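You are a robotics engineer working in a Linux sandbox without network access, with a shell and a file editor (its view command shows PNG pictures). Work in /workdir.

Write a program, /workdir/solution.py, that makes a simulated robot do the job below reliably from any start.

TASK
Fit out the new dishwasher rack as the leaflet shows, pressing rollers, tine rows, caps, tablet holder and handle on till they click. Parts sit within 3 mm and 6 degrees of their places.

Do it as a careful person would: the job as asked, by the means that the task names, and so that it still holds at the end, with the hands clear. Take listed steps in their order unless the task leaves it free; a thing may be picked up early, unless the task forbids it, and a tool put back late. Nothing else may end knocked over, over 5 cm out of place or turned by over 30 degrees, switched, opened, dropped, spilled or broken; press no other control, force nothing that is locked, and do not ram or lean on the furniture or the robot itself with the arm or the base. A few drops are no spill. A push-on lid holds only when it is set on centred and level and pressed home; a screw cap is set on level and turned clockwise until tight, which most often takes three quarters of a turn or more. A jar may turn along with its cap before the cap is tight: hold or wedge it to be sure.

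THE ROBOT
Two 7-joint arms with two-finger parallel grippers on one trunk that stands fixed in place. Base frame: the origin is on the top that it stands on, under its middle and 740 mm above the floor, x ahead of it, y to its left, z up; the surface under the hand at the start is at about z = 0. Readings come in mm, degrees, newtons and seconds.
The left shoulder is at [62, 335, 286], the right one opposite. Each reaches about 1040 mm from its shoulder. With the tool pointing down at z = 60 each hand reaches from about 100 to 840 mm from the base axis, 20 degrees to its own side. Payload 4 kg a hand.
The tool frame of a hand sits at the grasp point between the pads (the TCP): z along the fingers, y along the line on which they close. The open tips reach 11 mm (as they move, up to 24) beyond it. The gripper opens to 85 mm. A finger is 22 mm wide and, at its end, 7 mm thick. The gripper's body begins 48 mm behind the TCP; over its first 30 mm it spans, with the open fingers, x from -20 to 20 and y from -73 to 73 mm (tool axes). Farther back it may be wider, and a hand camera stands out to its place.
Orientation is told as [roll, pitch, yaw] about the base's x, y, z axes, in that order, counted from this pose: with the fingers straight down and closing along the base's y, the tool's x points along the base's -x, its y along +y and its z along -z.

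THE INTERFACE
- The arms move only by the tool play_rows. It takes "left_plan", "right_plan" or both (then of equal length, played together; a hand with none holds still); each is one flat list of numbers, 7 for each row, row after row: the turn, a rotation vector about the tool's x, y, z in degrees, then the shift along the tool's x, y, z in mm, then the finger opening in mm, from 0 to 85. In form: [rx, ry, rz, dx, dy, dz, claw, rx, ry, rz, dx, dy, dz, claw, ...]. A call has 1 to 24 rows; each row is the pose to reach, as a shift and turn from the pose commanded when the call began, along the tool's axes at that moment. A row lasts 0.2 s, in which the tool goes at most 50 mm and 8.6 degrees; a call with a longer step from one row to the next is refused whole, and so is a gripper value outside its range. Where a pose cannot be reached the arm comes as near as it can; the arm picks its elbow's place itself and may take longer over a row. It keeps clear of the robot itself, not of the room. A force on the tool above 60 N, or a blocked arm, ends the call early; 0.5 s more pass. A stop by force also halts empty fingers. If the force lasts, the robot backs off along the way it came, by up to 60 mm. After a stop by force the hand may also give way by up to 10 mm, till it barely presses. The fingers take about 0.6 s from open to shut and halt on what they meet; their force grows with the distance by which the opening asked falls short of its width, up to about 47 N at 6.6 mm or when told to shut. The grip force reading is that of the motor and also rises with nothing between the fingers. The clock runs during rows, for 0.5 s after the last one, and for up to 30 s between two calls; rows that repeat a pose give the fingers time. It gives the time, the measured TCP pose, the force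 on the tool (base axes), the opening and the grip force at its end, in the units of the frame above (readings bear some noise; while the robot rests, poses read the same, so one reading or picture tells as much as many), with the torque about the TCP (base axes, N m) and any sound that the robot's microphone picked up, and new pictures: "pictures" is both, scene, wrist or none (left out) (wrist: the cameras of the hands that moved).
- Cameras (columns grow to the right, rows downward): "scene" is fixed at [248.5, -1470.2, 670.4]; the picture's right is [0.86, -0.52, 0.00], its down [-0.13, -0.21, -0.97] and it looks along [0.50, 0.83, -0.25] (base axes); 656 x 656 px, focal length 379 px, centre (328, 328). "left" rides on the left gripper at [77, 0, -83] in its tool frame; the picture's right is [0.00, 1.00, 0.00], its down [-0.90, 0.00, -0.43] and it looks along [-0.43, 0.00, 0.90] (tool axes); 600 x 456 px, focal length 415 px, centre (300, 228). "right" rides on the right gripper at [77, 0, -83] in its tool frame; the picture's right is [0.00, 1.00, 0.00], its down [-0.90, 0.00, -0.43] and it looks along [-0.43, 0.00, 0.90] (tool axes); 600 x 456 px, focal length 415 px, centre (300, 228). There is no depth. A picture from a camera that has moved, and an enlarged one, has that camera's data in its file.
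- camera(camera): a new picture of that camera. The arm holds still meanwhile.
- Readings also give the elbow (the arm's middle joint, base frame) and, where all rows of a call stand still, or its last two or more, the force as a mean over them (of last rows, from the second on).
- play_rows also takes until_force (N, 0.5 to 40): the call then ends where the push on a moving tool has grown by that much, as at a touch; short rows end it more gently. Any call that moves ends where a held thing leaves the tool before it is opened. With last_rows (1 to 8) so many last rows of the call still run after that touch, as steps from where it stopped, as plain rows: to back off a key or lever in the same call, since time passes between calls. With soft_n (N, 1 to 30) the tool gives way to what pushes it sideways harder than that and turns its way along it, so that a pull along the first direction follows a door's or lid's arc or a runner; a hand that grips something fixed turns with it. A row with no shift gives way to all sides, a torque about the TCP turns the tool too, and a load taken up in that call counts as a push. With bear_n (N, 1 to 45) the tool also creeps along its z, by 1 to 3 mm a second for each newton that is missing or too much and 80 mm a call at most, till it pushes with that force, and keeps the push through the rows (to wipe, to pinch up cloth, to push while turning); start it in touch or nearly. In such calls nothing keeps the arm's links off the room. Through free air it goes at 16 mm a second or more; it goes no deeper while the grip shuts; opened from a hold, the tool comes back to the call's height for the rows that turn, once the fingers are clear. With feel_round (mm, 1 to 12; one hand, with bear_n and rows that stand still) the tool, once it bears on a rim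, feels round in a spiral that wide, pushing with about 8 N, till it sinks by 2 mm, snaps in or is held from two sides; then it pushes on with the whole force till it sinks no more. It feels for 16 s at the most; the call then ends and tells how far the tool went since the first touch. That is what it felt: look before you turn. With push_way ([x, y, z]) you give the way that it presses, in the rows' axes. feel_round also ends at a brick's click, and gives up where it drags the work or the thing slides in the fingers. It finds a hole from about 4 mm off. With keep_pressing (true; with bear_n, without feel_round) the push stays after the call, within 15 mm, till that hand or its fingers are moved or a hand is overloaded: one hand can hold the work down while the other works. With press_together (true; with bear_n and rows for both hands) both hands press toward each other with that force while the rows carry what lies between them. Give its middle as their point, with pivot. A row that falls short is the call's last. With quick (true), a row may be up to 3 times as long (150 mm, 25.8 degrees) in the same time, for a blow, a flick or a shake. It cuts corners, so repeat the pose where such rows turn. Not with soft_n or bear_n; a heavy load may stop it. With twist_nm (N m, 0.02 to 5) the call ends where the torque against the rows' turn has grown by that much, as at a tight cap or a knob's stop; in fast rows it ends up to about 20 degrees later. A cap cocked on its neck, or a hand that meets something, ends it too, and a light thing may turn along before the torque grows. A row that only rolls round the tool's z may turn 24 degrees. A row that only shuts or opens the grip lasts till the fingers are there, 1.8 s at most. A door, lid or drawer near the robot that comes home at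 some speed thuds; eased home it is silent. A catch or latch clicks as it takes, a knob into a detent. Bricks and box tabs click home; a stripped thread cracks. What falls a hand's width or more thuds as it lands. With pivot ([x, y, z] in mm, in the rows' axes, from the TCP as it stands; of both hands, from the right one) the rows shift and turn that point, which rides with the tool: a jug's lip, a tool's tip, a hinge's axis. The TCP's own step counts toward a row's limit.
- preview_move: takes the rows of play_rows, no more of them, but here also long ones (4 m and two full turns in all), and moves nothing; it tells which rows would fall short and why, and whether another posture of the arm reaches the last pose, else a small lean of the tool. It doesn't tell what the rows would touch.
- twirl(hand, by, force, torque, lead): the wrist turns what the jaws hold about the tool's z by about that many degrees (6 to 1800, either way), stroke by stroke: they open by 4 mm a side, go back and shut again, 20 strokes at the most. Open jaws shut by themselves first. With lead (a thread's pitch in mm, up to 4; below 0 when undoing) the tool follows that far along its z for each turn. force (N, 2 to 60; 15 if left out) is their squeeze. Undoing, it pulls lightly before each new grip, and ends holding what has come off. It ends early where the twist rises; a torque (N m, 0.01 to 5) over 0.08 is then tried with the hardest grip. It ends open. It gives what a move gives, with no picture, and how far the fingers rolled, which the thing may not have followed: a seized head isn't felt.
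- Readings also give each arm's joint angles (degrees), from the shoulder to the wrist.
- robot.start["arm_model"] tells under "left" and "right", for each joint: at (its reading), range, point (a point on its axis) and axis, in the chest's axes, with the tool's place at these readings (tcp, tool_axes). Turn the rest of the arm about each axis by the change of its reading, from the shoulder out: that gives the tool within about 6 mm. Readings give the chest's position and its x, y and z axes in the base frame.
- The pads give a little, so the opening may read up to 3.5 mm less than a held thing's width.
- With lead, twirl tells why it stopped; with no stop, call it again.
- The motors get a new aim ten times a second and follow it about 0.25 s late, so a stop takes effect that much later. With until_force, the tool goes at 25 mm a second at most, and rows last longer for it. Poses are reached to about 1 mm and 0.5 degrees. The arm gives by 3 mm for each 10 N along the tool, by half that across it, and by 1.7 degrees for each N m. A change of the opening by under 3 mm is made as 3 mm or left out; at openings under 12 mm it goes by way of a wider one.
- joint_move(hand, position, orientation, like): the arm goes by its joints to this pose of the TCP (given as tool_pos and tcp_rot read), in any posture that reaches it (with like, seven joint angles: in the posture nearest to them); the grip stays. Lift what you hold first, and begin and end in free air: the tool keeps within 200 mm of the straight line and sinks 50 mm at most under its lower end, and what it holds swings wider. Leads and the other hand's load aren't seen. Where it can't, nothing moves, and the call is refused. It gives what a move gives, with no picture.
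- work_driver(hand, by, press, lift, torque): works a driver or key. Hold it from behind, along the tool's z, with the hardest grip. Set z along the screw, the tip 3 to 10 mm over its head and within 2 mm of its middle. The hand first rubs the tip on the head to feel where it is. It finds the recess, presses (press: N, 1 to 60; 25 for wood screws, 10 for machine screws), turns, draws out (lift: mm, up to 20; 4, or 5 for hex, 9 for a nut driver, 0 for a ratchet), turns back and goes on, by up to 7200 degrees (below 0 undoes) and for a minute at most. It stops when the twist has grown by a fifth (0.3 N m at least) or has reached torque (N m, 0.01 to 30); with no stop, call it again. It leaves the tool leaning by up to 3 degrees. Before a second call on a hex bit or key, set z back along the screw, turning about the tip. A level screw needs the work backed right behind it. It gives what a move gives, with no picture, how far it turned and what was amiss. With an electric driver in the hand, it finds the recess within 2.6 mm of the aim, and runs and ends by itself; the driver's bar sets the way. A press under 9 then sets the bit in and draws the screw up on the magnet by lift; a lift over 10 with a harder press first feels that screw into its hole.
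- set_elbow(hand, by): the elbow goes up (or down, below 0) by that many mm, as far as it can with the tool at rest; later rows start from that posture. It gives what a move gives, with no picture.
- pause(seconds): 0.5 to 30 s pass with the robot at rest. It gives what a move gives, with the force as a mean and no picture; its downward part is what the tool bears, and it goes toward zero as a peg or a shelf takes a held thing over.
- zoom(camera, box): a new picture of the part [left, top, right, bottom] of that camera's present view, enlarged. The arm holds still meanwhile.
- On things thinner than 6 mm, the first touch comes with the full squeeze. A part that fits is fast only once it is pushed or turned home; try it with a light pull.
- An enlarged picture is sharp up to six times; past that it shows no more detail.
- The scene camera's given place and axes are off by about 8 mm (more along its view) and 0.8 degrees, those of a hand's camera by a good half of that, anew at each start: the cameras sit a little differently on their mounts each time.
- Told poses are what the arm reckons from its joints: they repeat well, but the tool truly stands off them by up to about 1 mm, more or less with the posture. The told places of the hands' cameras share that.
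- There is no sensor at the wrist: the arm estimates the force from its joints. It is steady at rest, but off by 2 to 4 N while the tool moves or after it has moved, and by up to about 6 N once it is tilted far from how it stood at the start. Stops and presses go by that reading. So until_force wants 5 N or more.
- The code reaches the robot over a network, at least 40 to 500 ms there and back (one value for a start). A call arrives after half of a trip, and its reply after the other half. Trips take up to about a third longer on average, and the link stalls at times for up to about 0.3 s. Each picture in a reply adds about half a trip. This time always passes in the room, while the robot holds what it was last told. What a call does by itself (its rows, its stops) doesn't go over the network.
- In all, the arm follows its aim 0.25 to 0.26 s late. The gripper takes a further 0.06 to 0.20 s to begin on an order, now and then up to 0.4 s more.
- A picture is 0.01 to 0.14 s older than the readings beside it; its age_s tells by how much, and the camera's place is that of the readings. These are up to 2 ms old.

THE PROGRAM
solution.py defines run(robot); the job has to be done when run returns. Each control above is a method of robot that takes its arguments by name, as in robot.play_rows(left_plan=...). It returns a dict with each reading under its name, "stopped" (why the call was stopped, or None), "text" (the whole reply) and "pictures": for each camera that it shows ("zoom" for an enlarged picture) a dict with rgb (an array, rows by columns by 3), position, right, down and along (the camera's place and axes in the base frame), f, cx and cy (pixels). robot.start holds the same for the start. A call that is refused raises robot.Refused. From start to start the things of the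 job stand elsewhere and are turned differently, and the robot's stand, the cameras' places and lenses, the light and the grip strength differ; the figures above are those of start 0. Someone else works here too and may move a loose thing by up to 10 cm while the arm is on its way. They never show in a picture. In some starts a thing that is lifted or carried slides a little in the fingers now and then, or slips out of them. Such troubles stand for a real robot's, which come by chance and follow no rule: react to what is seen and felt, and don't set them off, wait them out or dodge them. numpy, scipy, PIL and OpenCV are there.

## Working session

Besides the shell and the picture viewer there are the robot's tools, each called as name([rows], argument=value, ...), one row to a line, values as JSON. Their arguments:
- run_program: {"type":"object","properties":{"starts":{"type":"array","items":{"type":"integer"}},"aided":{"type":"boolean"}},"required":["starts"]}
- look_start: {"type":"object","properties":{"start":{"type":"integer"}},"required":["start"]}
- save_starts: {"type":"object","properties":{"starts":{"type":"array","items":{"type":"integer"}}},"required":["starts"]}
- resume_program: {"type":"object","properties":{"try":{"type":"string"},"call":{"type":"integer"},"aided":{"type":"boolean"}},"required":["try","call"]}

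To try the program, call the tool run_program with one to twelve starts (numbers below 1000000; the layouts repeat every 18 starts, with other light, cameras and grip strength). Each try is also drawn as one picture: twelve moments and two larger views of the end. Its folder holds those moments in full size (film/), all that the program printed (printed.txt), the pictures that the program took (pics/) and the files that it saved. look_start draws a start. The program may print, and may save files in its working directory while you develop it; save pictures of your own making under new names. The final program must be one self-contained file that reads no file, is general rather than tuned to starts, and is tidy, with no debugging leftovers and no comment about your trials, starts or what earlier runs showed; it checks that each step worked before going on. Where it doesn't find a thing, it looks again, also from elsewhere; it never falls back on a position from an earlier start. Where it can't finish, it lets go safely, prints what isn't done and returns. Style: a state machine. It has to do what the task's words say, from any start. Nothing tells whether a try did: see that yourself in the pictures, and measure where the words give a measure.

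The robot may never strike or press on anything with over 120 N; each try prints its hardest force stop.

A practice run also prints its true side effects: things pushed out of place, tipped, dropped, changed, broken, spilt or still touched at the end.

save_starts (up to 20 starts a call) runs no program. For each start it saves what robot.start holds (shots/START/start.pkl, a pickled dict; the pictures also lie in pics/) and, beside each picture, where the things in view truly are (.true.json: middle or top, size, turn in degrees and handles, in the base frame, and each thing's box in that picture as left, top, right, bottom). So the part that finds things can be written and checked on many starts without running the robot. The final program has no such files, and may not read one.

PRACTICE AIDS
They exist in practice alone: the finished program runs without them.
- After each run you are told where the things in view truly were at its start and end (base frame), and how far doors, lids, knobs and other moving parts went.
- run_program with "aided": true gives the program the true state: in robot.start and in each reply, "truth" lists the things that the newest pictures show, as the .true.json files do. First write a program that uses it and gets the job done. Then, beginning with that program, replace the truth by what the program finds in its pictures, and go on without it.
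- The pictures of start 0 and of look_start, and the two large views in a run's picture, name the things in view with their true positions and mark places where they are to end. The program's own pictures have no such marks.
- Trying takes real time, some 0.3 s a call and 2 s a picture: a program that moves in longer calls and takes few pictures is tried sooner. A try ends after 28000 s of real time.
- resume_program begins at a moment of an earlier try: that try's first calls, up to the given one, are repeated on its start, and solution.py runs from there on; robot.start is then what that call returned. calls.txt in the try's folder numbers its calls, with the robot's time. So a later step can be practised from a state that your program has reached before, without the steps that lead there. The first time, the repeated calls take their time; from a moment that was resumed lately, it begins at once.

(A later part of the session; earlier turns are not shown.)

```bash
cd /workdir && cat src/20_models.py && cat src/60_planning.py
```

```text
# ---------------------------------------------------------------- what the things look like

ROLLER_PEGS = [(x, y, 10) for x in (-152, 152) for y in (-66, 66)]
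ROW_PLACES = [(-45, y, 10) for y in (-66, -22, 22, 66)]
PRONG_TOPS = [(-122 + 34 * k, 104, 88) for k in range(6)]
CUP_PEG, POCKET, HANDLE_PLACE = (92, -62, 10), (92, 36, 10), (0, -105, 52)
TRAY_SIZE, TRAY_FLOOR, TRAY_RIM, TRAY_WALL = np.array([248.0, 308.0]), 4.0, 12.7, 4.0
LEAFLET_SIZE, LEAFLET_LEAN = (410.0, 294.0), 26.0
BENCH_AXES = turn(Z, 45)
ALONG, ACROSS = BENCH_AXES[:, 0], BENCH_AXES[:, 1]
BENCH_LOW, BENCH_HIGH, BACK_WALL = np.array([0.0, -350.0]), np.array([1300.0, 330.0]), 430.0


def rack_shape():
    s = Shape("grey", 4.0)
    for x in (-107, 17):
        s.box((x, 0, 4.9), (13.7, 208, 9.8))
        for _, y, z in ROW_PLACES:
            s.post((x, y, z), 4, 9, 1)
    for x, y, z in ROLLER_PEGS:
        inner, outer = (126, 160) if x > 0 else (-113.8, -160)
        s.box(((inner + outer) / 2, y, 5), (abs(outer - inner), 14, 10))
        s.post((x, y, z), 4, 10, 1)
    s.box((93, 0, 5), (66, 208, 10))
    s.post(CUP_PEG, 5, 8, 1)
    s.box((0, -105, 48), (90, 14, 8))
    for side in (-1, 1):
        s.box((POCKET[0] + side * 30.85, POCKET[1], 14), (3.2, 108.4, 8))
        s.box((POCKET[0], POCKET[1] + side * 52.6, 14), (58.5, 3.2, 8))
        s.post(np.add(HANDLE_PLACE, side * 34 * X), 4, 9, 1)
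        s.rod((-126, side * 104, 48), (126, side * 104, 48), 2.1)
        s.rod((side * 132, -98, 48), (side * 132, 98, 48), 2.1)
    for x, y, z in PRONG_TOPS:
        s.post((x, y, 48), 3, z - 48, 0.8)
    for y in (-88, -44, 0, 44, 88):
        s.rod((-122, y, 5.6), (60, y, 5.6), 1.7)
    for x in (-77.6, -44.6, -11.6, 45.2):
        s.rod((x, -96, 5.6), (x, 96, 5.6), 1.7)
    blocks = copy.deepcopy(s)
    for side in (-1, 1):
        blocks.box((0, side * 101, 25), (266, 10, 50))
        blocks.box((side * 128.5, 0, 25), (11, 210, 50))
    return s.finish(blocks)


def tray_shape():
    s = Shape("green", 8.0)
    s.box((0, 0, TRAY_RIM / 2), (*TRAY_SIZE, TRAY_RIM), 2.5, corner=11)
    blocks = Shape("green", 40.0)
    blocks.box((0, 0, TRAY_FLOOR / 2), (*TRAY_SIZE, TRAY_FLOOR))
    for side in (-1, 1):
        x, y = side * (TRAY_SIZE - TRAY_WALL) / 2
        blocks.box((x, 0, TRAY_RIM / 2), (TRAY_WALL, TRAY_SIZE[1], TRAY_RIM))
        blocks.box((0, y, TRAY_RIM / 2), (TRAY_SIZE[0], TRAY_WALL, TRAY_RIM))
    return s.finish(blocks)


def leaflet_shape():
    """The board, which leans back from its foot along the x axis, toward y."""
    s = Shape("white", 12.0)
    axes = turn(X, -LEAFLET_LEAN)
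    s.box(axes @ (0, 1.5, LEAFLET_SIZE[1] / 2), (LEAFLET_SIZE[0], 3, LEAFLET_SIZE[1]), axes=axes)
    blocks = Shape("white", 60.0)
    for _, y, z in spaced(0, LEAFLET_SIZE[1] + 10, 15)[:, None] * axes[:, 2]:
        blocks.box((0, y + 52, z / 2), (LEAFLET_SIZE[0] + 10, 120, z))
    return s.finish(blocks)


def robot_feet_shape():
    s = Shape("white", 12.0)
    s.post((60, 330, 0), 50, 340)
    s.post((60, -330, 0), 50, 340)
    s.post((0, 0, 0), 70, 170)
    return s.finish()


def roller_shape():
    s = Shape("black", 1.5)
    s.post((0, 0, 7), 8.5, 26, 2)
    for side in (-1, 1):
        s.post((-7, side * 22, 12), 12, 14, 0.8, X, 0.8)
        s.box((0, side * 10, 13.5), (7, 6, 9))
        for face in (-X, X):
            s.dot(7.4 * face + (0, side * 22, 12), face, 4.3)
    return s.finish()


def row_shape():
    s = Shape("white", 2.0)
    s.box((0, 0, 6.5), (112, 14, 13), 0.8)
    s.box((0, 0, 23.25), (26, 12, 24.5), 1.2)
    for side in (-1, 1):
        s.post((side * 62, 0, 0), 8.5, 15, 2)
        for x, z in ((26, 13), (44, 13), (62, 14.9)):
            s.post((side * x, 0, z), 2.25, 52 - z, 0.7)
    return s.finish()


def cap_shape():
    s = Shape("red", 1.5)
    s.post((0, 0, 0), 7, 19, 2)
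    s.mark((0, 0, 0), -Z, 3.9, True)
    s.mark((0, 0, 19), Z, 3.9, False)
    return s.finish()


def cup_shape():
    s = Shape("orange", 2.0)
    s.post((0, 0, 0), 19, 27.7)
    s.circle((0, 0, 27.7), Z, 15.6)
    for out in (X, Y, -X, -Y):
        s.mark(14.5 * out + 27.7 * Z, Z, 3.2, True)
        s.mark(14.5 * out, -Z, 3.2, False)
    return s.finish()


def basket_shape():
    s = Shape("blue", 3.0)
    s.box((0, 0, 31), (56, 100, 62), 0.8, corner=4)
    s.mark((0, 0, 62), Z, 26.5, True)
    s.mark((0, 0, 0), -Z, 26.5, False)
    return s.finish()


def divider_shape():
    s = Shape("yellow", 3.0)
    s.box((0, 0, 27.5), (3, 91, 55), 0.5)
    s.box((0, 0, 27.5), (47, 3, 55), 0.5)
    s.post((0, 0, 53), 8, 29, 2)
    return s.finish()


def handle_shape():
    s = Shape("teal", 2.0)
    s.box((0, 0, 10), (56, 14, 20), 1.2)
    for side in (-1, 1):
        s.post((side * 34, 0, 0), 8.5, 22, 2)
        s.mark((side * 34, 0, 0), -Z, 5.0, True)
        s.mark((side * 34, 0, 22), Z, 5.0, False)
    return s.finish()


OPEN, PAD_WIDTH, PAD_LENGTH, PAD_THICKNESS = 85.0, 22.0, 37.5, 7.3


def finger_tip(gap):
    """How far the fingers reach beyond the TCP: they swing forward as they close."""
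    return math.sqrt(57.5 ** 2 - (gap / 2 - 5.6) ** 2) - 34.0


@functools.cache
def finger_shape(gap):
    """The fingers in the tool frame: the pads first, then what backs them, then their links."""
    s = Shape("black", 2.0)
    tip, inside = finger_tip(gap), gap / 2

    def link(side, start, end, width, thickness):
        start, end = np.array([0, side * start[0], start[1]]), np.array([0, side * end[0], end[1]])
        along = unit(end - start)
        s.box((start + end) / 2, (width, thickness, norm(end - start)), axes=np.column_stack([X, np.cross(along, X), along]))

    for side in (-1, 1):
        s.box((0, side * (inside + PAD_THICKNESS / 2), tip - PAD_LENGTH / 2), (PAD_WIDTH, PAD_THICKNESS, PAD_LENGTH))
    for side in (-1, 1):
        link(side, (inside + 5.5, tip - 7.5), (inside + 11, tip - 13.5), 14, 5)
        link(side, (inside + 9.5, tip - 12), (inside + 9.5, tip - 40), 15, 7)
    s.spacing = 7.0
    for side in (-1, 1):
        link(side, (inside + 3, tip - 46), (inside + 31, tip - 47), 28, 15)
        link(side, (inside + 24, tip - 45), (59, -78 - 0.15 * gap), 28, 14)
        link(side, (inside + 8, tip - 41), (13, -82), 38, 12)
    return s.finish()


@functools.cache
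def finger_points(gap):
    """Points on the fingers that stand for them in a test for room, the tips first, and the slack round each."""
    shape = finger_shape(gap)
    slack = np.where(np.arange(len(shape.skin)) < sum(len(shape.surface(k)) for k in range(6)), 0.0, 1.5)
    order = [k for k in np.argsort(-shape.skin[:, 2]) if shape.skin[k, 2] > -85]
    return shape.skin[order].astype(np.float32), slack[order].astype(np.float32)


def finger_corners(gap, pieces=None):
    return finger_shape(gap).corners[:pieces, ::4].reshape(-1, 3).astype(np.float32)


def palm_shape():
    """The rest of the hand: the gripper's body, the camera on its stalk, the block opposite, and the wrist."""
    s = Shape("black", 9.0)
    s.box((0, 0, -76), (42, 56, 56))
    s.box((0, 0, -87), (42, 130, 36))
    s.box((82.5, 0, -94.5), (26, 26, 26), axes=turn(Y, -25.5))
    s.rod((75, 0, -102), (36, 0, -120), 6)
    s.box((-41, 0, -100), (26, 34, 36))
    s.spacing = 13.0
    s.box((55, 0, -148), (46, 60, 24))
    s.rod((0, 0, -98), (0, 0, -150), 39)
    s.rod((0, 0, -150), (0, 0, -330), 47)
    return s.finish()


RACK, TRAY, LEAFLET, ROBOT_FEET = rack_shape(), tray_shape(), leaflet_shape(), robot_feet_shape()
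PALM_POINTS = palm_shape().skin.astype(np.float32)


# ---------------------------------------------------------------- planning a part's way

MOST_TILT, MOST_SLANT, ROOMY = 70.0, 40.0, 6.0
ENTRY, HOVER = 25.0, 60.0
DETOUR, DEAD_END, WORST = 5.0, 15.0, 60.0


class Terrain:
    """The heights of the things round a spot, each widened by a margin.

    What lies under a thing counts as taken, so a pose that has room can be reached from straight above.
    """

    def __init__(self, bodies, centre, radius, cell, margin=0.0):
        self.corner, self.cell = np.array([centre[0] - radius, centre[1] - radius, 0], np.float32), cell
        heights = np.zeros((round(2 * radius / cell),) * 2, np.float32)
        hulls = np.vstack([apply(body.pose, body.shape.blocks) for body in bodies])
        for hull in hulls[np.argsort(hulls[..., 2].max(1))]:
            corners = np.round((hull - self.corner)[:, 1::-1] / cell * 16).astype(np.int32)
            cv2.fillConvexPoly(heights, cv2.convexHull(corners), float(hull[:, 2].max()), cv2.LINE_8, 4)
        self.heights = cv2.dilate(heights, disc(margin / cell))

    def look_up(self, grid, points):
        index = ((points - self.corner) / self.cell + 0.5).astype(np.int32)
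        return grid[tuple(np.clip(index[..., k], 0, n - 1) for k, n in enumerate(grid.shape))]

    def above(self, points):
        return points[..., 2] - self.look_up(self.heights, points)

    def beside(self, level):
        """For each cell, the distance to the nearest thing that rises above a level and above the trays' floors."""
        free = (self.heights <= max(level, TRAY_FLOOR + 1)).astype(np.uint8)
        return cv2.distanceTransform(free, cv2.DIST_L2, cv2.DIST_MASK_PRECISE) * self.cell

    def distances(self):
        squares, layers = [], []
        for level in np.arange(0, min(self.heights.max(), 150) + ROOMY + 2, self.cell):
            squares = [np.minimum(self.beside(level), ROOMY) ** 2, *squares[:int(ROOMY / self.cell)]]
            layers.append(np.sqrt(np.min([s + (k * self.cell) ** 2 for k, s in enumerate(squares)], 0)).astype(np.float16))
        return np.stack(layers, -1)

    def room(self, points):
        return self.look_up(self.distances, points)


def bench_terrain(bodies, margin):
    return Terrain(bodies, BENCH_AXES @ (650, 0, 0), 750, 4.0, margin)


def way_out(tool):
    """The direction in which the open fingers leave a part: upward, along the pads."""
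    return unit(Z - tool[2, 1] * tool[:3, 1])


class Site:
    """The surroundings of a spot, and the room that the hand has there."""

    def __init__(self, bodies, spot):
        self.bodies, self.fine, self.coarse = bodies, Terrain(bodies, spot, 140, 1.0), bench_terrain(bodies, 10)

    def tip_height(self, tools, gap):
        return self.fine.above(placed(tools, finger_corners(gap, 4))).min(1)

    def finger_room(self, tools, gap, count=None):
        points, slack = finger_points(gap)
        return (self.fine.room(placed(tools, points[:count])) - slack[:count]).min(1)

    def tightness(self, tools, shut, gap):
        """The cost of what the arm and the hand lack in room at these poses; infinite where they don't fit."""
        tests = [
            (lambda t: np.minimum(self.tip_height(t, shut), self.tip_height(t, gap)), 1.0, 2.5, 1.0),
            (lambda t: self.finger_room(t, gap, 150), 0.9, 0.9, 0.0),
            (lambda t: np.minimum(postures(t, self.bodies)[1], postures(pose(HOVER * Z) @ t)[1]), 3.0, 20.0, 0.08),
            (lambda t: self.coarse.above(placed(t, PALM_POINTS)).min(1), 4.0, 14.0, 0.12),
            (lambda t: self.finger_room(t, gap), 0.9, 4.5, 0.8)]
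        cost, left = np.zeros(len(tools)), np.arange(len(tools))
        for measure, least, ample, weight in tests:
            if len(left):
                found = np.concatenate([measure(tools[left[k:k + 500]]) for k in range(0, len(left), 500)])
                cost[left] += np.where(found < least, np.inf, weight * np.maximum(ample - found, 0))
                left = left[found >= least]
        return cost

    def opening(self, where, grip, hold, shape):
        """The opening that leaves the fingers most play on their way in and out, or None if none is free."""
        tool = where @ grip
        offsets = [k * way_out(tool) for k in (0, 3, 6, 10, 15, 20, ENTRY)]
        tools = np.array([shifted(tool, by) for by in offsets + [offsets[-1] + k * Z for k in (10, 20, 30)]])
        options = []
        for gap in {min(hold.gap + extra, int(OPEN)) for extra in range(0, 13, 2)}:
            own = shape.room(placed(inverse(where) @ tools, finger_points(gap)[0]), ROOMY).min()
            if self.tip_height(tool[None], gap)[0] > 0.9:
                options.append((min(own + 0.6, self.finger_room(tools, gap).min()), -gap))
        room, gap = max(options, default=(0, 0))
        return -gap if room > 0.45 else None


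class Station:
    """The poses at a site in any of which a part may be taken up or set down, and what a grip costs there."""

    def __init__(self, site, poses, tilt_cost=0.8, extra=0.0):
        self.site, self.poses, self.tilt_cost = site, np.array(poses), tilt_cost
        self.extra = (np.zeros(len(poses)) + extra).astype(np.float32)

    def leanings(self, grips):
        """For each pose and grip, the cost of the tool's tilt and of the slant of the line on which it closes."""
        up = self.poses[:, 2, :3].astype(np.float32)
        tilt = np.degrees(np.arccos(np.clip(-up @ grips[:, :3, 2].T.astype(np.float32), -1, 1)))
        slant = np.degrees(np.arcsin(np.clip(np.abs(up @ grips[:, :3, 1].T.astype(np.float32)), 0, 1)))
        cost = self.tilt_cost * (tilt / 45) ** 2 + 0.12 * slant + self.extra[:, None]
        cost += 0.4 * (np.maximum(tilt - 61, 0) + np.maximum(slant - 26, 0))
        return np.where((tilt < MOST_TILT) & (slant < MOST_SLANT), cost, np.inf)

    def costs(self, grips, hold, budget):
        """For each grip of a hold, its least cost here within its budget, and the number of the pose that has it."""
        cost = self.leanings(grips)
        cost[cost > budget] = np.inf
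        i, j = np.nonzero(np.isfinite(cost))
        cost[i, j] += self.site.tightness(self.poses[i] @ grips[j], hold.shut, hold.gap)
        return cost.min(0), cost.argmin(0)


class Plan:
    """How a part gets from where it is to its next place: the grip, and the pose and the opening at both ends."""

    def __init__(self, cost, hold, grip, start, end, gaps):
        self.cost, self.hold, self.grip, self.start, self.end = cost, hold, grip, start, end
        (self.start_gap, self.end_gap), self.is_seating = gaps, False


def best_plan(kind, start, end, worst, shunned=()):
    """The cheapest plan from one station to another, or None; grips near those that are shunned cost more."""
    grips, own, holds = kind.grips
    own = own + sum(3.5 * (np.abs(grips - grip)[:, :3] < [0.25, 0.25, 0.25, 5]).all((1, 2)) for grip in shunned)
    least = np.zeros((2, len(grips)))
    for k in range(0, len(grips), 2000):
        least[:, k:k + 2000] = [station.leanings(grips[k:k + 2000]).min(0) for station in (start, end)]
    bound = own + least.sum(0)
    order, best = np.argsort(bound), None
    for k in range(0, np.isfinite(bound).sum(), 120):
        batch = order[k:k + 120][bound[order[k:k + 120]] < worst - 0.3]
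        options = []
        for number in set(holds[batch]):
            chosen = batch[holds[batch] == number]
            taking, first = start.costs(grips[chosen], kind.holds[number], worst - own[chosen] - least[1, chosen])
            setting, last = end.costs(grips[chosen], kind.holds[number], worst - own[chosen] - taking)
            options += zip(own[chosen] + taking + setting, chosen, first, last)
        for cost, index, first, last in sorted(options)[:8]:
            if cost < worst:
                hold, grip, poses = kind.holds[holds[index]], grips[index], (start.poses[first], end.poses[last])
                gaps = [station.site.opening(where, grip, hold, kind.shape) for station, where in zip((start, end), poses)]
                if all(gaps):
                    best, worst = Plan(cost, hold, grip, *poses, gaps), cost
    return best


def free_spots(scene, part, most):
    """Spots with room round them where a part can be set down, within easy reach and far from each other."""
    terrain = bench_terrain(scene.bodies([part]), 0)
    cells = np.argwhere(np.ones_like(terrain.heights, bool)[::3, ::3]) * 3
    spots = terrain.corner + np.column_stack([cells * terrain.cell, terrain.heights[tuple(cells.T)]])
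    on_map = (spots @ BENCH_AXES)[:, :2]
    edge = np.minimum(on_map - BENCH_LOW, BENCH_HIGH - 210 - on_map).min(1)
    low, high, tall = (terrain.look_up(terrain.beside(level), spots) - part.shape.reach for level in (0, TRAY_RIM + 1, 100))
    span = np.linalg.norm(spots[:, :2] - SHOULDER[:2], axis=1)
    score = (np.minimum(low, 25) + 0.5 * np.minimum(high, 90) + 0.3 * np.minimum(tall, 220) + 0.5 * np.minimum(edge, 130)
             - 0.2 * np.maximum(np.abs(span - 490) - 60, 0) - 0.02 * np.linalg.norm(spots - part.middle(), axis=1)
             + 15 * (spots[:, 2] > 0))
    score[(low < 20 - 0.6 * part.shape.reach) | (edge < part.shape.reach + 40)] = -np.inf
    chosen = []
    while len(chosen) < most and np.isfinite(score.max()):
        chosen.append(spots[score.argmax()])
        score[np.linalg.norm(spots - chosen[-1], axis=1) < 110] = -np.inf
    return chosen


def resting_station(site, kind, rest, spot, yaws, extras=0.0):
    """A station with a part at rest on a spot at any of the yaws, each of which may cost something extra."""
    spins = kind.spins if abs(rest[2, 2]) < 0.9 else [np.eye(4)]
    poses = np.array([kind.resting(rest, yaw, spot) for yaw in yaws])
    extras = np.where(site.fine.room(placed(poses, kind.shape.skin)).min(1) < ROOMY, np.inf, extras)
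    return Station(site, [where @ spin for where in poses for spin in spins], extra=np.repeat(extras, len(spins)))


def plan_rest(kind, start, home, site, spot, number, worst, shunned):
    """A plan to set a part down in one of its rests, turned so that it can be taken on from there."""
    rest, yaws = kind.rests[number], range(0, 360, 30 if number else 15)
    plan = best_plan(kind, start, resting_station(site, kind, rest, spot, yaws), worst, shunned)
    if not plan or number == 0:
        return plan
    onward = [home, resting_station(site, kind, kind.rests[number - 1], spot, range(0, 360, 30), DETOUR)]
    extras = []
    for yaw in yaws:
        stop = resting_station(site, kind, rest, spot, [yaw])
        plans = [best_plan(kind, stop, station, DEAD_END) for station in onward]
        extras.append(min([p.cost for p in plans if p], default=DEAD_END + 0.02 * norm(spot - SHOULDER)))
    return best_plan(kind, start, resting_station(site, kind, rest, spot, yaws, extras), worst, shunned)


def plan_onward(scene, part, hold, grip, seat=None):
    """A plan for a part that is held already: to its seat if one is given and can be reached, else to a free spot."""
    kind, bodies = part.kind, scene.bodies()
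    stations = [] if seat is None else [Station(Site(bodies, seat[:3, 3]), seat @ kind.spins)]
    for spot in free_spots(scene, part, 3):
        site = Site(bodies, spot)
        stations += [resting_station(site, kind, rest, spot, range(0, 360, 15), DETOUR * (number + 2))
                     for number, rest in enumerate(kind.rests)]
    options = [(*station.costs(grip[None], hold, np.inf), station) for station in stations]
    (cost,), (index,), station = min(options, key=lambda option: option[0][0], default=([np.inf], [0], None))
    if not np.isfinite(cost):
        return None
    gap = station.site.opening(station.poses[index], grip, hold, kind.shape) or hold.gap
    plan = Plan(cost, hold, grip, None, station.poses[index], (gap, gap))
    plan.is_seating = seat is not None and station is stations[0]
    return plan


def plan_move(scene, part, seat, shunned=(), ignored=()):
    """The next move of a part: to its seat if that is easy, else to a free spot from where it will be easier."""
    kind, bodies = part.kind, scene.bodies([part, *ignored])
    start = Station(Site(bodies, part.middle()), part.pose @ kind.spins)
    home = Station(Site(bodies, seat[:3, 3]), seat @ kind.spins, tilt_cost=1.5)
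    best = best_plan(kind, start, home, WORST, shunned)
    if best:
        best.is_seating = True
    sites = [(spot, Site(bodies, spot)) for spot in free_spots(scene, part, 3)]
    for number in range(kind.nearest_rest(part.pose)[0] + 1):
        for spot, site in sites:
            budget = (best.cost if best else WORST) - DETOUR
            plan = budget > 2 and plan_rest(kind, start, home, site, spot, number, budget, shunned)
            if plan:
                best, plan.cost = plan, plan.cost + DETOUR
    return best


def plan_touch(scene, part, spot, gap, most_tilt, joints):
    """The tool's pose at which the fingertips rest on a spot on top of a part, and whether the hand has room there."""
    tools = []
    for yaw, tilt in itertools.product(range(0, 360, 15), range(-most_tilt, most_tilt + 1, 8)):
        axes = turn(Z, yaw) @ turn(Y, tilt) @ POINTING_DOWN
        tools.append(pose(spot - axes @ (-np.sign(tilt) * (PAD_WIDTH / 2 - 2), 0, finger_tip(gap)), axes))
    tools = np.array(tools)
    cost = Site([*scene.bodies([part]), part], spot).tightness(pose(6 * Z) @ tools, gap, gap)
    best = (np.minimum(cost, 99) + 40 * (1 + tools[:, 2, 2]) + 0.005 * np.abs(postures(tools)[0] - joints).max(1)).argmin()
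    return tools[best], np.isfinite(cost[best])


def plan_drag(scene, part):
    """The spot on top of a part by which it can be dragged, and the shift that takes it to where it has more room."""
    skin, middle = part.skin(), part.middle()
    terrain = Terrain(scene.bodies([part]), middle, 140, 1.0)
    free = np.minimum(terrain.beside(skin[:, 2].min() + 2), 30)

    def gain(shift):
        rooms = [terrain.look_up(free, skin + share * shift) for share in (0.25, 0.5, 0.75, 1)]
        return rooms[-1].mean() - 100 * sum((room < 1).mean() for room in rooms) - 0.1 * norm(middle + shift - SHOULDER)

    shifts = [turn(Z, yaw) @ X * length for yaw in range(0, 360, 15) for length in (15, 35)]
    return skin[(skin[:, 2] - 0.7 * np.linalg.norm((skin - middle)[:, :2], axis=1)).argmax()], max(shifts, key=gain)
```

```bash
cd /workdir && ls runs | tail -20 && cat dev/lg.sh dev/sum.sh && for s in 7 0 2 6; do echo "--- $s"; awk '/fitted a prong cap/{c++} c==6{print} /fitted a tablet/{exit}' runs/028_start$s/log.txt | grep -v "fit \|camera\|join" | awk '/== align/{p=1} /plan/{print} p{print}' | cut -c1-210 | head -60; done
```

```text
024_start7
025_start0
026_start12
026_start13
026_start16
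026_start3
026_start5
026_start7
027_start1
027_start10
027_start12
027_start16
027_start4
027_start8
028_start0
028_start2
028_start5
028_start6
028_start7
028_start9
#!/bin/bash
# usage: lg.sh run from to [all]
f=$(ls -d /workdir/runs/$1* | tail -1)/log.txt
awk -v a=$2 -v b=$3 '{ if (match($0,/#[0-9]+/)) n=substr($0,RSTART+1,RLENGTH-1)+0; if (n>=a && n<=b) print }' $f | { [ -z "$4" ] && grep -v "fit tried" || cat; } | sed "s/{'hand': 'left', 'pos[^}]*}//; s/{'left_mean force.*//; s/{'until_force': \([0-9]*\).0}/u\1/; s/{'stopped': .stopped in row \([0-9]*\) (left hand): the force on the tool changed by as much[^'\"]*/TOUCH row \1/; s/ \+/ /g" | sed "s/'hardest press.*//; s/'stops so far.*//; s/.s line, as far.*//" | cut -c1-190
#!/bin/bash
# compact digest: plans, messages, truth
f=$(ls -d /workdir/runs/$1* | tail -1)/log.txt
awk -v a=${2:-0} -v b=${3:-99999} '{ if (match($0,/#[0-9]+/)) n=substr($0,RSTART+1,RLENGTH-1)+0; if (n>=a && n<=b && ($0 ~ /^>>>|   plan |   truth |off goal|Error|line [0-9]+, in/)) print n, $0 }' $f | sed 's/ part-in-tool.*//; s/ \+/ /g; s/truth [a-z]* /T /' | tr '\n' ';' | sed 's/>>> fitted/\n>>> fitted/g' | sed 's/\[ /[/g; s/ \]/]/g'; echo
--- 7
   plan S0.6 h0 15u/0>14u/0 g46,46 part-in-tool [ 2.5  0.  21.8] pick [715.3 671.4  37.8] place [557.4 414.5  44.5]
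== align  #948 t=1911 cpu=115
    #949 play {'until_force': 7.0} n=10 p[557.5 414.5  60.3] F[ 0.5 -0.5 -0.6] w38.0/37 
== press_on  #950 t=1914 cpu=115
    #951 play  n=3 p[558.1 414.   54.9] F[ 1.2  0.3 -1.3] w38.0/37 
    #952 play {'until_force': 7.0} n=11 p[558.2 413.9  51.1] F[-0.7  0.9 -1.2] w38.0/37 {'stopped': "stopped in row 6 (left hand): the force on the tool changed by as much as was asked; the commanded pose now l
    #953 play {'bear_n': 12.0, 'feel_round': 4.0, 'push_way': [-0.2537579445848056, 0.013505166800496578, 0.9671734673934067]} n=2 p[559.5 417.8  46.9] F[-7.   1.5  4.4] w37.2/36 {'the left tool went since the 
    #954 play  n=2 p[559.6 417.7  46.9] F[-7.8  1.2  8.1] w37.2/36 
    #955 play  n=2 p[559.6 417.7  46.9] F[-7.7  0.4 11.2] w37.2/36 
    #956 play  n=2 p[559.5 417.7  46.8] F[-6.6 -0.5 12.3] w37.2/36 
    #957 play  n=2 p[559.5 417.7  46.8] F[-6.7  0.8 13.8] w37.2/36 
    #958 play  n=2 p[559.5 417.7  46.8] F[-2.3  0.5  5.6] w37.2/36 
    #959 play  n=2 p[559.4 417.7  46.8] F[0.4 0.1 1.5] w37.2/36 
== judge  #959 t=1942 cpu=115
   off goal j [ 5.4 -1.5  4.9  2.   1.2 -0.7] 
== release  #960 t=1942 cpu=116
    #961 play  n=1 p[559.4 417.7  46.8] F[-2.  -1.3 -3.6] w46.4/0 
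    #962 play  n=5 p[556.6 414.9  68.2] F[ 0.3  0.2 -4.6] w46.4/0 
    #963 play  n=3 p[559.  417.4 106.7] F[-0.3 -0.8 -3.2] w46.4/0 
    #964 play  n=1 p[559.  417.3 106.5] F[-0.4 -0.9 -3.4] w85.2/0 
== verify  #964 t=1949 cpu=116
    #965 play  n=2 p[559.3 417.7 122.4] F[ 0.2  0.  -3.6] w85.2/0 
    #967 play {'until_force': 7.0} n=7 p[548.3 446.2 106.4] F[-0.8 -1.8 -0.2] w85.2/0 
    #969 play  n=2 p[547.3 446.2 130. ] F[-1.  -0.3 -1.4] w85.2/0 
    #972 play {'until_force': 7.0} n=6 p[550.3 393.6 108.4] F[-0.2 -0.2 -1.9] w85.2/0 
>>> tablet holder: it is not home
   truth tablet holder [-0.6  0.1 -0.4] 13 mine 12 [10.0, 46.0]
== inspect  #973 t=1965 cpu=116
    #974 play  n=2 p[550.8 393.7 129.6] F[ 1.7  0.1 -3.1] w85.2/0 
    #977 play {'until_force': 7.0} n=5 p[551.6 446.2 111.6] F[-1.1 -0.2  0.2] w85.2/0 
    #979 play  n=2 p[551.3 446.8 130.5] F[ 0.4 -2.6 -2.6] w85.2/0 
    #981 play {'until_force': 7.0} n=5 p[553.1 393.4 112.4] F[-1.9  0.  -0.2] w85.2/0 
   truth tablet holder [-0.5  0.  -0.5] 13 mine 13 [10.0, 46.0]
== prepare  #982 t=1984 cpu=117
   plan S1.2 h0 3u/1>14u/0 g44,46 part-in-tool [ 5.   0.  21.8] pick [559.5 417.7  49.2] place [551.9 419.4  43.6]
   plan S1.2 h0 3u/1>14u/0 g44,46 part-in-tool [ 5.   0.  21.8] pick [559.5 417.7  49.2] place [551.9 419.4  43.6]
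== grasp  #982 t=1984 cpu=118
    #983 play  n=2 p[553.8 393.6 129.9] F[-0.8  0.6 -3.1] w85.2/0 
    #985 play {'until_force': 7.0} n=3 p[559.3 416.9 109. ] F[ 0.6 -1.9 -0.6] w85.2/0 
    #987 play  n=1 p[559.5 417.  109.3] F[-0.4 -2.4 -0.7] w43.6/0 
    #988 play {'until_force': 7.0} n=8 p[559.2 416.9  73.8] F[ 0.6 -1.   0.6] w43.6/0 
    #989 play {'until_force': 7.0} n=8 p[559.9 417.8  49.5] F[-0.1  0.5 -1.5] w43.6/0 
    #990 play  n=1 p[560.  417.8  49.8] F[-0.4  0.9 -1.2] w37.2/35 
    #991 play {'until_force': 15.0} n=4 p[559.6 417.2  65. ] F[ -2.8  -0.2 -10.3] w37.2/36 
== carry  #991 t=2000 cpu=118
    #992 play  n=3 p[559.9 417.1 142.7] F[ 0.8 -1.8 -4.9] w37.2/36 
    #994 play {'until_force': 7.0} n=8 p[551.8 419.1 102.8] F[-2.1 -2.3  0.2] w37.2/36 
== align  #995 t=2006 cpu=118
    #996 play {'until_force': 7.0} n=10 p[552.4 416.9  59.7] F[ 0.  -1.5 -3.1] w37.2/36 
== press_on  #997 t=2009 cpu=118
    #998 play  n=3 p[553.1 416.9  54.6] F[-1.2 -0.2 -1.5] w37.2/35 
    #999 play  n=2 p[553.1 417.   54.8] F[-1.4 -0.1 -1.5] w37.2/35 
    #1000 play  n=2 p[553.1 416.9  54.8] F[-1.2 -0.2 -1.6] w37.2/36 
    #1001 play {'until_force': 7.0} n=11 p[553.1 416.3  50.6] F[-1.4  0.3 -0.2] w37.2/35 {'stopped': "stopped in row 7 (left hand): the force on the tool changed by as much as was asked; the commanded pose now 
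    #1002 play {'bear_n': 12.0, 'feel_round': 4.0, 'push_way': [-0.2368381460656187, 0.003391339310679156, 0.9715432009879339]} n=2 p[552.4 416.   48.1] F[-4.5 -5.1  6.2] w37.2/34 {'the left tool went since the
    #1003 play  n=2 p[552.5 415.9  48.1] F[-5.7 -5.5 10.3] w37.2/34 
    #1004 play  n=2 p[552.4 415.8  48.1] F[-5.9 -4.4 12. ] w37.2/35 
    #1005 play  n=2 p[552.4 415.8  48. ] F[-6.7 -4.5 13.8] w37.2/35 
    #1006 play  n=2 p[552.3 415.8  48. ] F[-1.8 -3.7  5.4] w37.2/34 
    #1007 play  n=2 p[552.3 415.7  48. ] F[ 0.5 -2.5  1.4] w37.2/34 
--- 0
   plan S0.6 h0 15u/0>14u/0 g46,46 part-in-tool [ 2.5  0.  20.2] pick [752.5 650.9  36.8] place [560.6 416.4  42.7]
== align  #1018 t=1836 cpu=123
    #1019 play {'until_force': 7.0} n=10 p[560.6 416.2  58.5] F[ 1.   2.3 -1.7] w36.7/46 
== press_on  #1020 t=1838 cpu=123
    #1021 play  n=2 p[560.5 416.5  52.9] F[-0.8  1.9  0.4] w36.7/46 
    #1022 play  n=2 p[560.8 416.6  54. ] F[-0.4  1.3 -0.8] w36.7/46 
    #1023 play  n=2 p[560.8 416.6  54. ] F[-0.5  1.3 -0.8] w36.7/46 
    #1024 play {'until_force': 7.0} n=11 p[560.4 416.9  49.4] F[0.2 1.4 0.1] w36.7/46 {'stopped': "stopped in row 7 (left hand): the force on the tool changed by as much as was asked; the commanded pose now lie
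    #1025 play {'bear_n': 12.0, 'feel_round': 4.0, 'push_way': [-0.2537579445848056, -0.005064578968832986, 0.9672544937088497]} n=2 p[559.8 416.5  46.7] F[-3.1 -2.3  9.1] w36.7/46 {'the left tool went since th
    #1026 play  n=2 p[559.8 416.5  46.7] F[-4.8 -2.3 12.9] w36.7/46 
    #1027 play  n=2 p[559.7 416.4  46.6] F[-4.6 -1.5 14.2] w36.7/46 
    #1028 play  n=2 p[559.7 416.4  46.6] F[ 0.4 -1.7  4.3] w36.7/46 
== judge  #1028 t=1864 cpu=123
   off goal j [ 0.3  0.1  4.1 -0.1 -0.2 -0.1] 
== release  #1029 t=1864 cpu=123
    #1030 play  n=1 p[559.6 416.4  46.5] F[-0.9  0.6  0.8] w45.6/0 
    #1031 play  n=5 p[558.7 418.2  69.7] F[ 0.6  2.6 -2.6] w45.6/0 
    #1032 play  n=3 p[560.  416.1 106.7] F[-0.2  2.  -3.5] w45.6/0 
    #1033 play  n=1 p[560.  416.1 106.6] F[-0.2  2.1 -3.5] w85.2/0 
== verify  #1033 t=1869 cpu=123
    #1034 play  n=2 p[559.9 416.2 123.6] F[-0.4  1.5 -2.5] w85.2/0 
    #1036 play {'until_force': 7.0} n=6 p[546.4 448.  114.6] F[-0.4  1.8 -1.2] w85.2/0 
    #1038 play  n=2 p[546.2 447.5 136.9] F[-1.6  2.4 -1.8] w85.2/0 
    #1040 play {'until_force': 7.0} n=4 p[559.  387.9 117.2] F[ 1.1  2.8 -0.3] w85.2/0 
   truth roller clip [-44.8 -39.7   8.5] 0 mine 1 [3.0, 36.0]
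== tamp  #1041 t=1882 cpu=124
    #1042 play  n=1 p[559.1 387.9 117.6] F[-1.1  3.1 -0.7] w25.9/0 
    #1043 play  n=2 p[559.5 387.7 131.7] F[-0.3  1.3 -1.6] w25.7/0 
    #1045 play {'until_force': 7.0} n=8 p[567.6 415.7  93.5] F[0.3 0.6 1.3] w25.7/0 
    #1046 play {'until_force': 7.0} n=6 p[567.4 416.2  71.3] F[-0.2  1.   0.1] w25.7/0 
    #1047 play {'until_force': 7.0} n=11 p[567.4 416.2  65.3] F[-2.   3.   0.5] w25.7/0 {'stopped': "stopped in row 9 (left hand): the force on the tool changed by as much as was asked; the commanded pose now l
    #1048 play  n=2 p[567.7 416.2  65.3] F[-1.6  2.1  4.7] w25.9/0 
    #1049 play  n=2 p[567.7 416.2  65.2] F[-2.9  1.9  8.4] w25.9/0 
    #1050 play  n=2 p[567.7 416.2  65.1] F[-4.   2.8 13.9] w25.9/1 
    #1051 play  n=2 p[567.6 416.2  65.1] F[-4.3  1.9 18.5] w26.4/2 
    #1052 play  n=2 p[567.7 416.2  65. ] F[-5.3  1.7 21.9] w26.4/3 
    #1053 play  n=2 p[567.7 416.1  61.4] F[-2.4  0.6 20.2] w26.4/3 {'heard': 'snap'}
    #1054 play  n=2 p[567.6 416.   61.6] F[1.6 1.1 8.7] w25.9/0 
    #1055 play  n=2 p[567.4 415.9  61.6] F[2.8 1.3 5. ] w25.9/0 
    #1056 play  n=1 p[567.3 415.9  61.6] F[2.7 1.3 4.9] w25.9/0 
    #1057 play  n=5 p[565.1 416.3  82.9] F[-0.9  2.6 -1.7] w25.9/0 
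    #1058 play  n=3 p[567.2 415.4 121.6] F[-0.2  1.9 -1.8] w25.7/0 
    #1059 play  n=1 p[567.1 415.5 121.3] F[-0.2  1.9 -1.9] w85.2/0 
== count  #1059 t=1906 cpu=124
>>> fitted a tablet holder
--- 2
   plan S0.6 h0 15u/0>14u/0 g46,46 part-in-tool [ 2.5  0.  18.6] pick [761.9 660.3  34.7] place [585.2 380.6  41.1]
== align  #1058 t=2009 cpu=121
    #1059 play {'until_force': 7.0} n=11 p[584.7 381.3  56.6] F[-0.8 -1.4  1.3] w37.1/37 
== press_on  #1060 t=2012 cpu=121
    #1061 play  n=3 p[584.5 380.4  51.7] F[-1.3 -1.2  2. ] w37.1/36 
    #1062 play  n=2 p[584.5 380.4  51.7] F[-1.3 -1.2  1.9] w37.1/37 
    #1063 play  n=2 p[584.9 380.6  51.3] F[-0.6 -1.4  1.7] w37.1/36 
    #1064 play {'until_force': 7.0} n=11 p[585.1 380.5  47.5] F[ 0.4 -1.8  1.5] w37.1/37 {'stopped': "stopped in row 7 (left hand): the force on the tool changed by as much as was asked; the commanded pose now 
    #1065 play {'bear_n': 12.0, 'feel_round': 4.0, 'push_way': [-0.2605045086426483, 0.006740215746725623, 0.9654491029922497]} n=2 p[585.8 380.4  43.1] F[0.2 0.9 7.7] w37.1/36 {'the left tool went since the fi
    #1066 play  n=2 p[585.8 380.4  43. ] F[-1.5  0.8 11.4] w37.1/36 
    #1067 play  n=2 p[585.8 380.5  43. ] F[-5.1  0.4 15.9] w37.1/37 
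    #1068 play  n=2 p[585.8 380.5  42.7] F[-4.5  0.1 16.7] w37.1/37 
    #1069 play  n=2 p[585.8 380.5  42.7] F[1.3 0.6 7. ] w37.1/36 
== judge  #1069 t=2040 cpu=121
   off goal j [ 0.4 -0.2  1.9  0.4 -0.8  0.2] 
== release  #1070 t=2040 cpu=121
    #1071 play  n=1 p[585.7 380.5  42.7] F[-0.3 -0.6  0.6] w46.0/0 
    #1072 play  n=5 p[583.  378.7  62.5] F[-2.3  0.6  0.8] w46.0/0 
    #1073 play  n=3 p[585.4 380.8 102.8] F[-1.1 -1.1  0.9] w46.0/0 
    #1074 play  n=1 p[585.5 380.8 102.6] F[-1.1 -1.1  0.9] w84.6/0 
== verify  #1074 t=2046 cpu=121
    #1075 play  n=2 p[585.6 380.7 124.7] F[-1.1  0.1 -0.5] w84.6/0 
    #1077 play {'until_force': 7.0} n=6 p[579.4 346.3 112.9] F[-0.7 -0.1  0.8] w84.6/0 
    #1079 play  n=2 p[579.8 346.  134.3] F[-0.8 -2.   0.6] w84.6/0 
    #1082 play {'until_force': 7.0} n=6 p[575.4 417.5 110.6] F[-1.7 -1.1  0.6] w84.6/0 
   truth roller clip [-46.3 -39.4   6.2] 0 mine 1 [3.0, 36.0]
== tamp  #1083 t=2060 cpu=121
    #1084 play  n=1 p[575.4 417.6 110.8] F[-1.8 -1.1  0.6] w26.5/0 
    #1085 play  n=2 p[574.6 417.5 136. ] F[-1.4 -1.5 -0.5] w26.5/0 
    #1087 play {'until_force': 7.0} n=9 p[592.5 380.7  93.5] F[-1.6 -0.8  1.1] w26.5/0 
    #1088 play {'until_force': 7.0} n=6 p[592.5 381.1  70.8] F[-0.8 -0.1  0.4] w26.5/0 
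    #1089 play {'until_force': 7.0} n=11 p[593.4 380.9  63. ] F[-0.9 -1.4  2.6] w26.5/0 {'stopped': "stopped in row 10 (left hand): the force on the tool changed by as much as was asked; the commanded pose now 
    #1090 play  n=2 p[593.4 380.9  62.9] F[-2.5 -1.5  7.1] w26.5/0 
    #1091 play  n=2 p[593.4 380.9  62.9] F[-2.9 -0.7 10.2] w26.5/0 
    #1092 play  n=2 p[593.4 380.9  62.8] F[-3.3 -1.3 14.9] w26.5/1 {'heard': 'snap'}
    #1093 play  n=2 p[593.4 381.   62.8] F[-0.9 -1.1  8.2] w26.5/1 
    #1094 play  n=2 p[593.3 381.   62.9] F[ 0.6 -1.   4.8] w26.5/0 
    #1095 play  n=1 p[593.3 381.   62.9] F[ 0.4 -1.1  4.7] w26.5/0 
    #1096 play  n=5 p[592.  380.3  86.2] F[-1.4 -0.6  1. ] w26.5/0 
    #1097 play  n=3 p[593.9 380.8 123.1] F[0.4 0.7 0.3] w26.5/0 
    #1098 play  n=1 p[593.9 380.8 122.7] F[0.4 0.7 0.4] w85.0/0 
== count  #1098 t=2084 cpu=121
>>> fitted a tablet holder
--- 6
   plan S0.6 h0 15u/0>14u/0 g46,44 part-in-tool [ 2.5  0.  20.2] pick [723.1 683.4  36.9] place [481.5 431.5  43.3]
== align  #917 t=1865 cpu=96
    #918 play {'until_force': 7.0} n=11 p[481.7 431.   58.5] F[-0.3 -0.2  0.4] w37.7/45 
== press_on  #919 t=1868 cpu=96
    #920 play  n=3 p[481.5 430.5  53.4] F[-0.9 -0.7 -0.9] w37.7/45 
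    #921 play  n=2 p[481.4 430.6  53.2] F[-1.1 -0.8 -0.7] w37.7/45 
    #922 play  n=2 p[480.9 431.3  53.4] F[-1.4 -0.7 -1.3] w37.7/45 
    #923 play {'until_force': 7.0} n=11 p[481.1 431.4  50. ] F[-1.3 -1.5 -0.6] w37.7/45 {'stopped': "stopped in row 7 (left hand): the force on the tool changed by as much as was asked; the commanded pose now l
    #924 play {'bear_n': 12.0, 'feel_round': 4.0, 'push_way': [-0.2520693582431137, -1.3877787807814457e-17, 0.9677091704819715]} n=2 p[481.4 430.3  47.7] F[ 1.6 -4.8  6.7] w37.7/44 {'the left tool went since t
    #925 play  n=2 p[481.4 430.3  47.7] F[-0.4 -5.3 13.3] w37.7/45 
    #926 play  n=2 p[481.4 430.3  47.6] F[-0.4 -5.4 13.3] w37.7/45 
    #927 play  n=2 p[481.4 430.2  47.6] F[-0.9 -3.8 15.3] w37.7/45 
    #928 play  n=2 p[481.5 430.2  47.6] F[ 2.1 -3.   4.5] w37.7/45 
== judge  #928 t=1898 cpu=96
   off goal j [-0.1  2.6  5.8 -3.7  0.   0.1] 
== retry  #929 t=1898 cpu=96
    #930 play  n=7 p[479.  430.4 101.2] F[-1.1 -1.2 -0.7] w37.7/44 
>>> tablet holder: it did not go on its seat
== replan  #930 t=1901 cpu=96
== replan  #930 t=1901 cpu=96
== carry  #930 t=1901 cpu=97
    #931 play  n=2 p[479.3 430.4 135.1] F[-0.1 -0.2 -1.4] w37.7/45 
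    #933 play {'until_force': 7.0} n=8 p[482.1 427.5 102.5] F[-1.6 -0.8 -1. ] w37.7/45 
== align  #934 t=1906 cpu=97
    #935 play {'until_force': 7.0} n=10 p[483.3 431.   57.7] F[-0.6 -1.2 -1.9] w37.7/45 
== press_on  #936 t=1910 cpu=97
    #937 play  n=2 p[484.6 431.2  53.2] F[ 0.  -0.8 -1. ] w37.7/44 
    #938 play  n=2 p[484.3 431.3  53.2] F[-0.5 -0.9 -1.5] w37.7/45 
    #939 play  n=2 p[483.9 431.2  53.1] F[-0.7 -1.5 -1.5] w37.7/45 
    #940 play {'until_force': 7.0} n=11 p[483.8 431.7  49.4] F[-1.   0.   0.3] w37.7/44 {'stopped': "stopped in row 6 (left hand): the force on the tool changed by as much as was asked; the commanded pose now l
    #941 play {'bear_n': 12.0, 'feel_round': 4.0, 'push_way': [-0.3123349185122325, 0.0016580131683365529, 0.9499706046348437]} n=2 p[483.5 432.8  47.9] F[ 0.7 -0.1  6.7] w37.7/44 {'the left tool went since the
    #942 play  n=2 p[483.5 432.7  47.9] F[-0.5 -0.7 11. ] w37.7/44 
    #943 play  n=2 p[483.5 432.8  47.9] F[-2.1 -2.  13.7] w37.7/45 
    #944 play  n=2 p[483.5 432.8  47.9] F[1.7 0.  2.4] w37.7/45 
== judge  #944 t=1937 cpu=97
   off goal j [ 0.1  1.   6.5 -0.4 -0.1  0. ] 
== retry  #945 t=1937 cpu=97
    #946 play  n=7 p[481.5 431.5 100.4] F[-1.1 -2.3 -2.5] w37.7/44 
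>>> tablet holder: it did not go on its seat
== put_aside  #946 t=1940 cpu=97
== carry  #946 t=1940 cpu=98
    #947 play  n=2 p[482.2 430.9 137.5] F[-2.  -1.6 -1. ] w37.7/44 
    #951 play {'until_force': 7.0} n=15 p[381.8  78.2  66.8] F[-2.1 -1.1  0.2] w37.7/45 
== set_down  #952 t=1958 cpu=98
    #953 play {'until_force': 7.0} n=7 p[382.3  79.4  39.6] F[-1.4 -2.2 -0.1] w37.7/44 
    #954 play {'until_force': 7.0} n=5 p[381.3  78.5  37.1] F[-1.1 -1.7  1.4] w37.7/44 {'stopped': "stopped in row 5 (left hand): the force on the tool changed by as much as was asked; the commanded pose now li
    #955 play  n=1 p[381.2  78.3  37. ] F[-1.2 -2.   0.7] w46.3/0 
    #956 play  n=5 p[381.7  78.4  62.2] F[-1.  -0.9  0.2] w46.3/0 
    #957 play  n=3 p[381.1  78.8  96.7] F[-0.8 -1.9  0.4] w46.3/0 
    #958 play  n=1 p[381.1  78.8  96.4] F[-0.9 -1.9  0.4] w85.2/0 
== inspect  #958 t=1969 cpu=98
    #959 play  n=2 p[381.4  78.4 117.5] F[-2.1 -1.1 -1. ] w85.2/0 
    #962 play {'until_force': 7.0} n=4 p[415.7  80.7 113.5] F[-0.8 -1.3 -0.7] w85.2/0 
    #964 play  n=2 p[416.3  80.4 126.4] F[-1.9 -1.  -0.6] w85.2/0 
   truth prong cap [ -60.7 -128.5  -68.9] 0 mine 0 [77.0, 96.0]
== prepare  #967 t=1990 cpu=98
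   plan S0.7 h0 0u/0>0d/0 g46,44 part-in-tool [ 5.   0.  15.5] pick [380.   74.4  33.8] place [484.3 435.8  40.1]
   plan S0.7 h0 0u/0>0d/0 g46,44 part-in-tool [ 5.   0.  15.5] pick [380.   74.4  33.8] place [484.3 435.8  40.1]
== grasp  #967 t=1990 cpu=99
    #969 play {'until_force': 7.0} n=6 p[379.4  74.6  93.4] F[-0.3 -2.3  0.6] w85.2/0 
```

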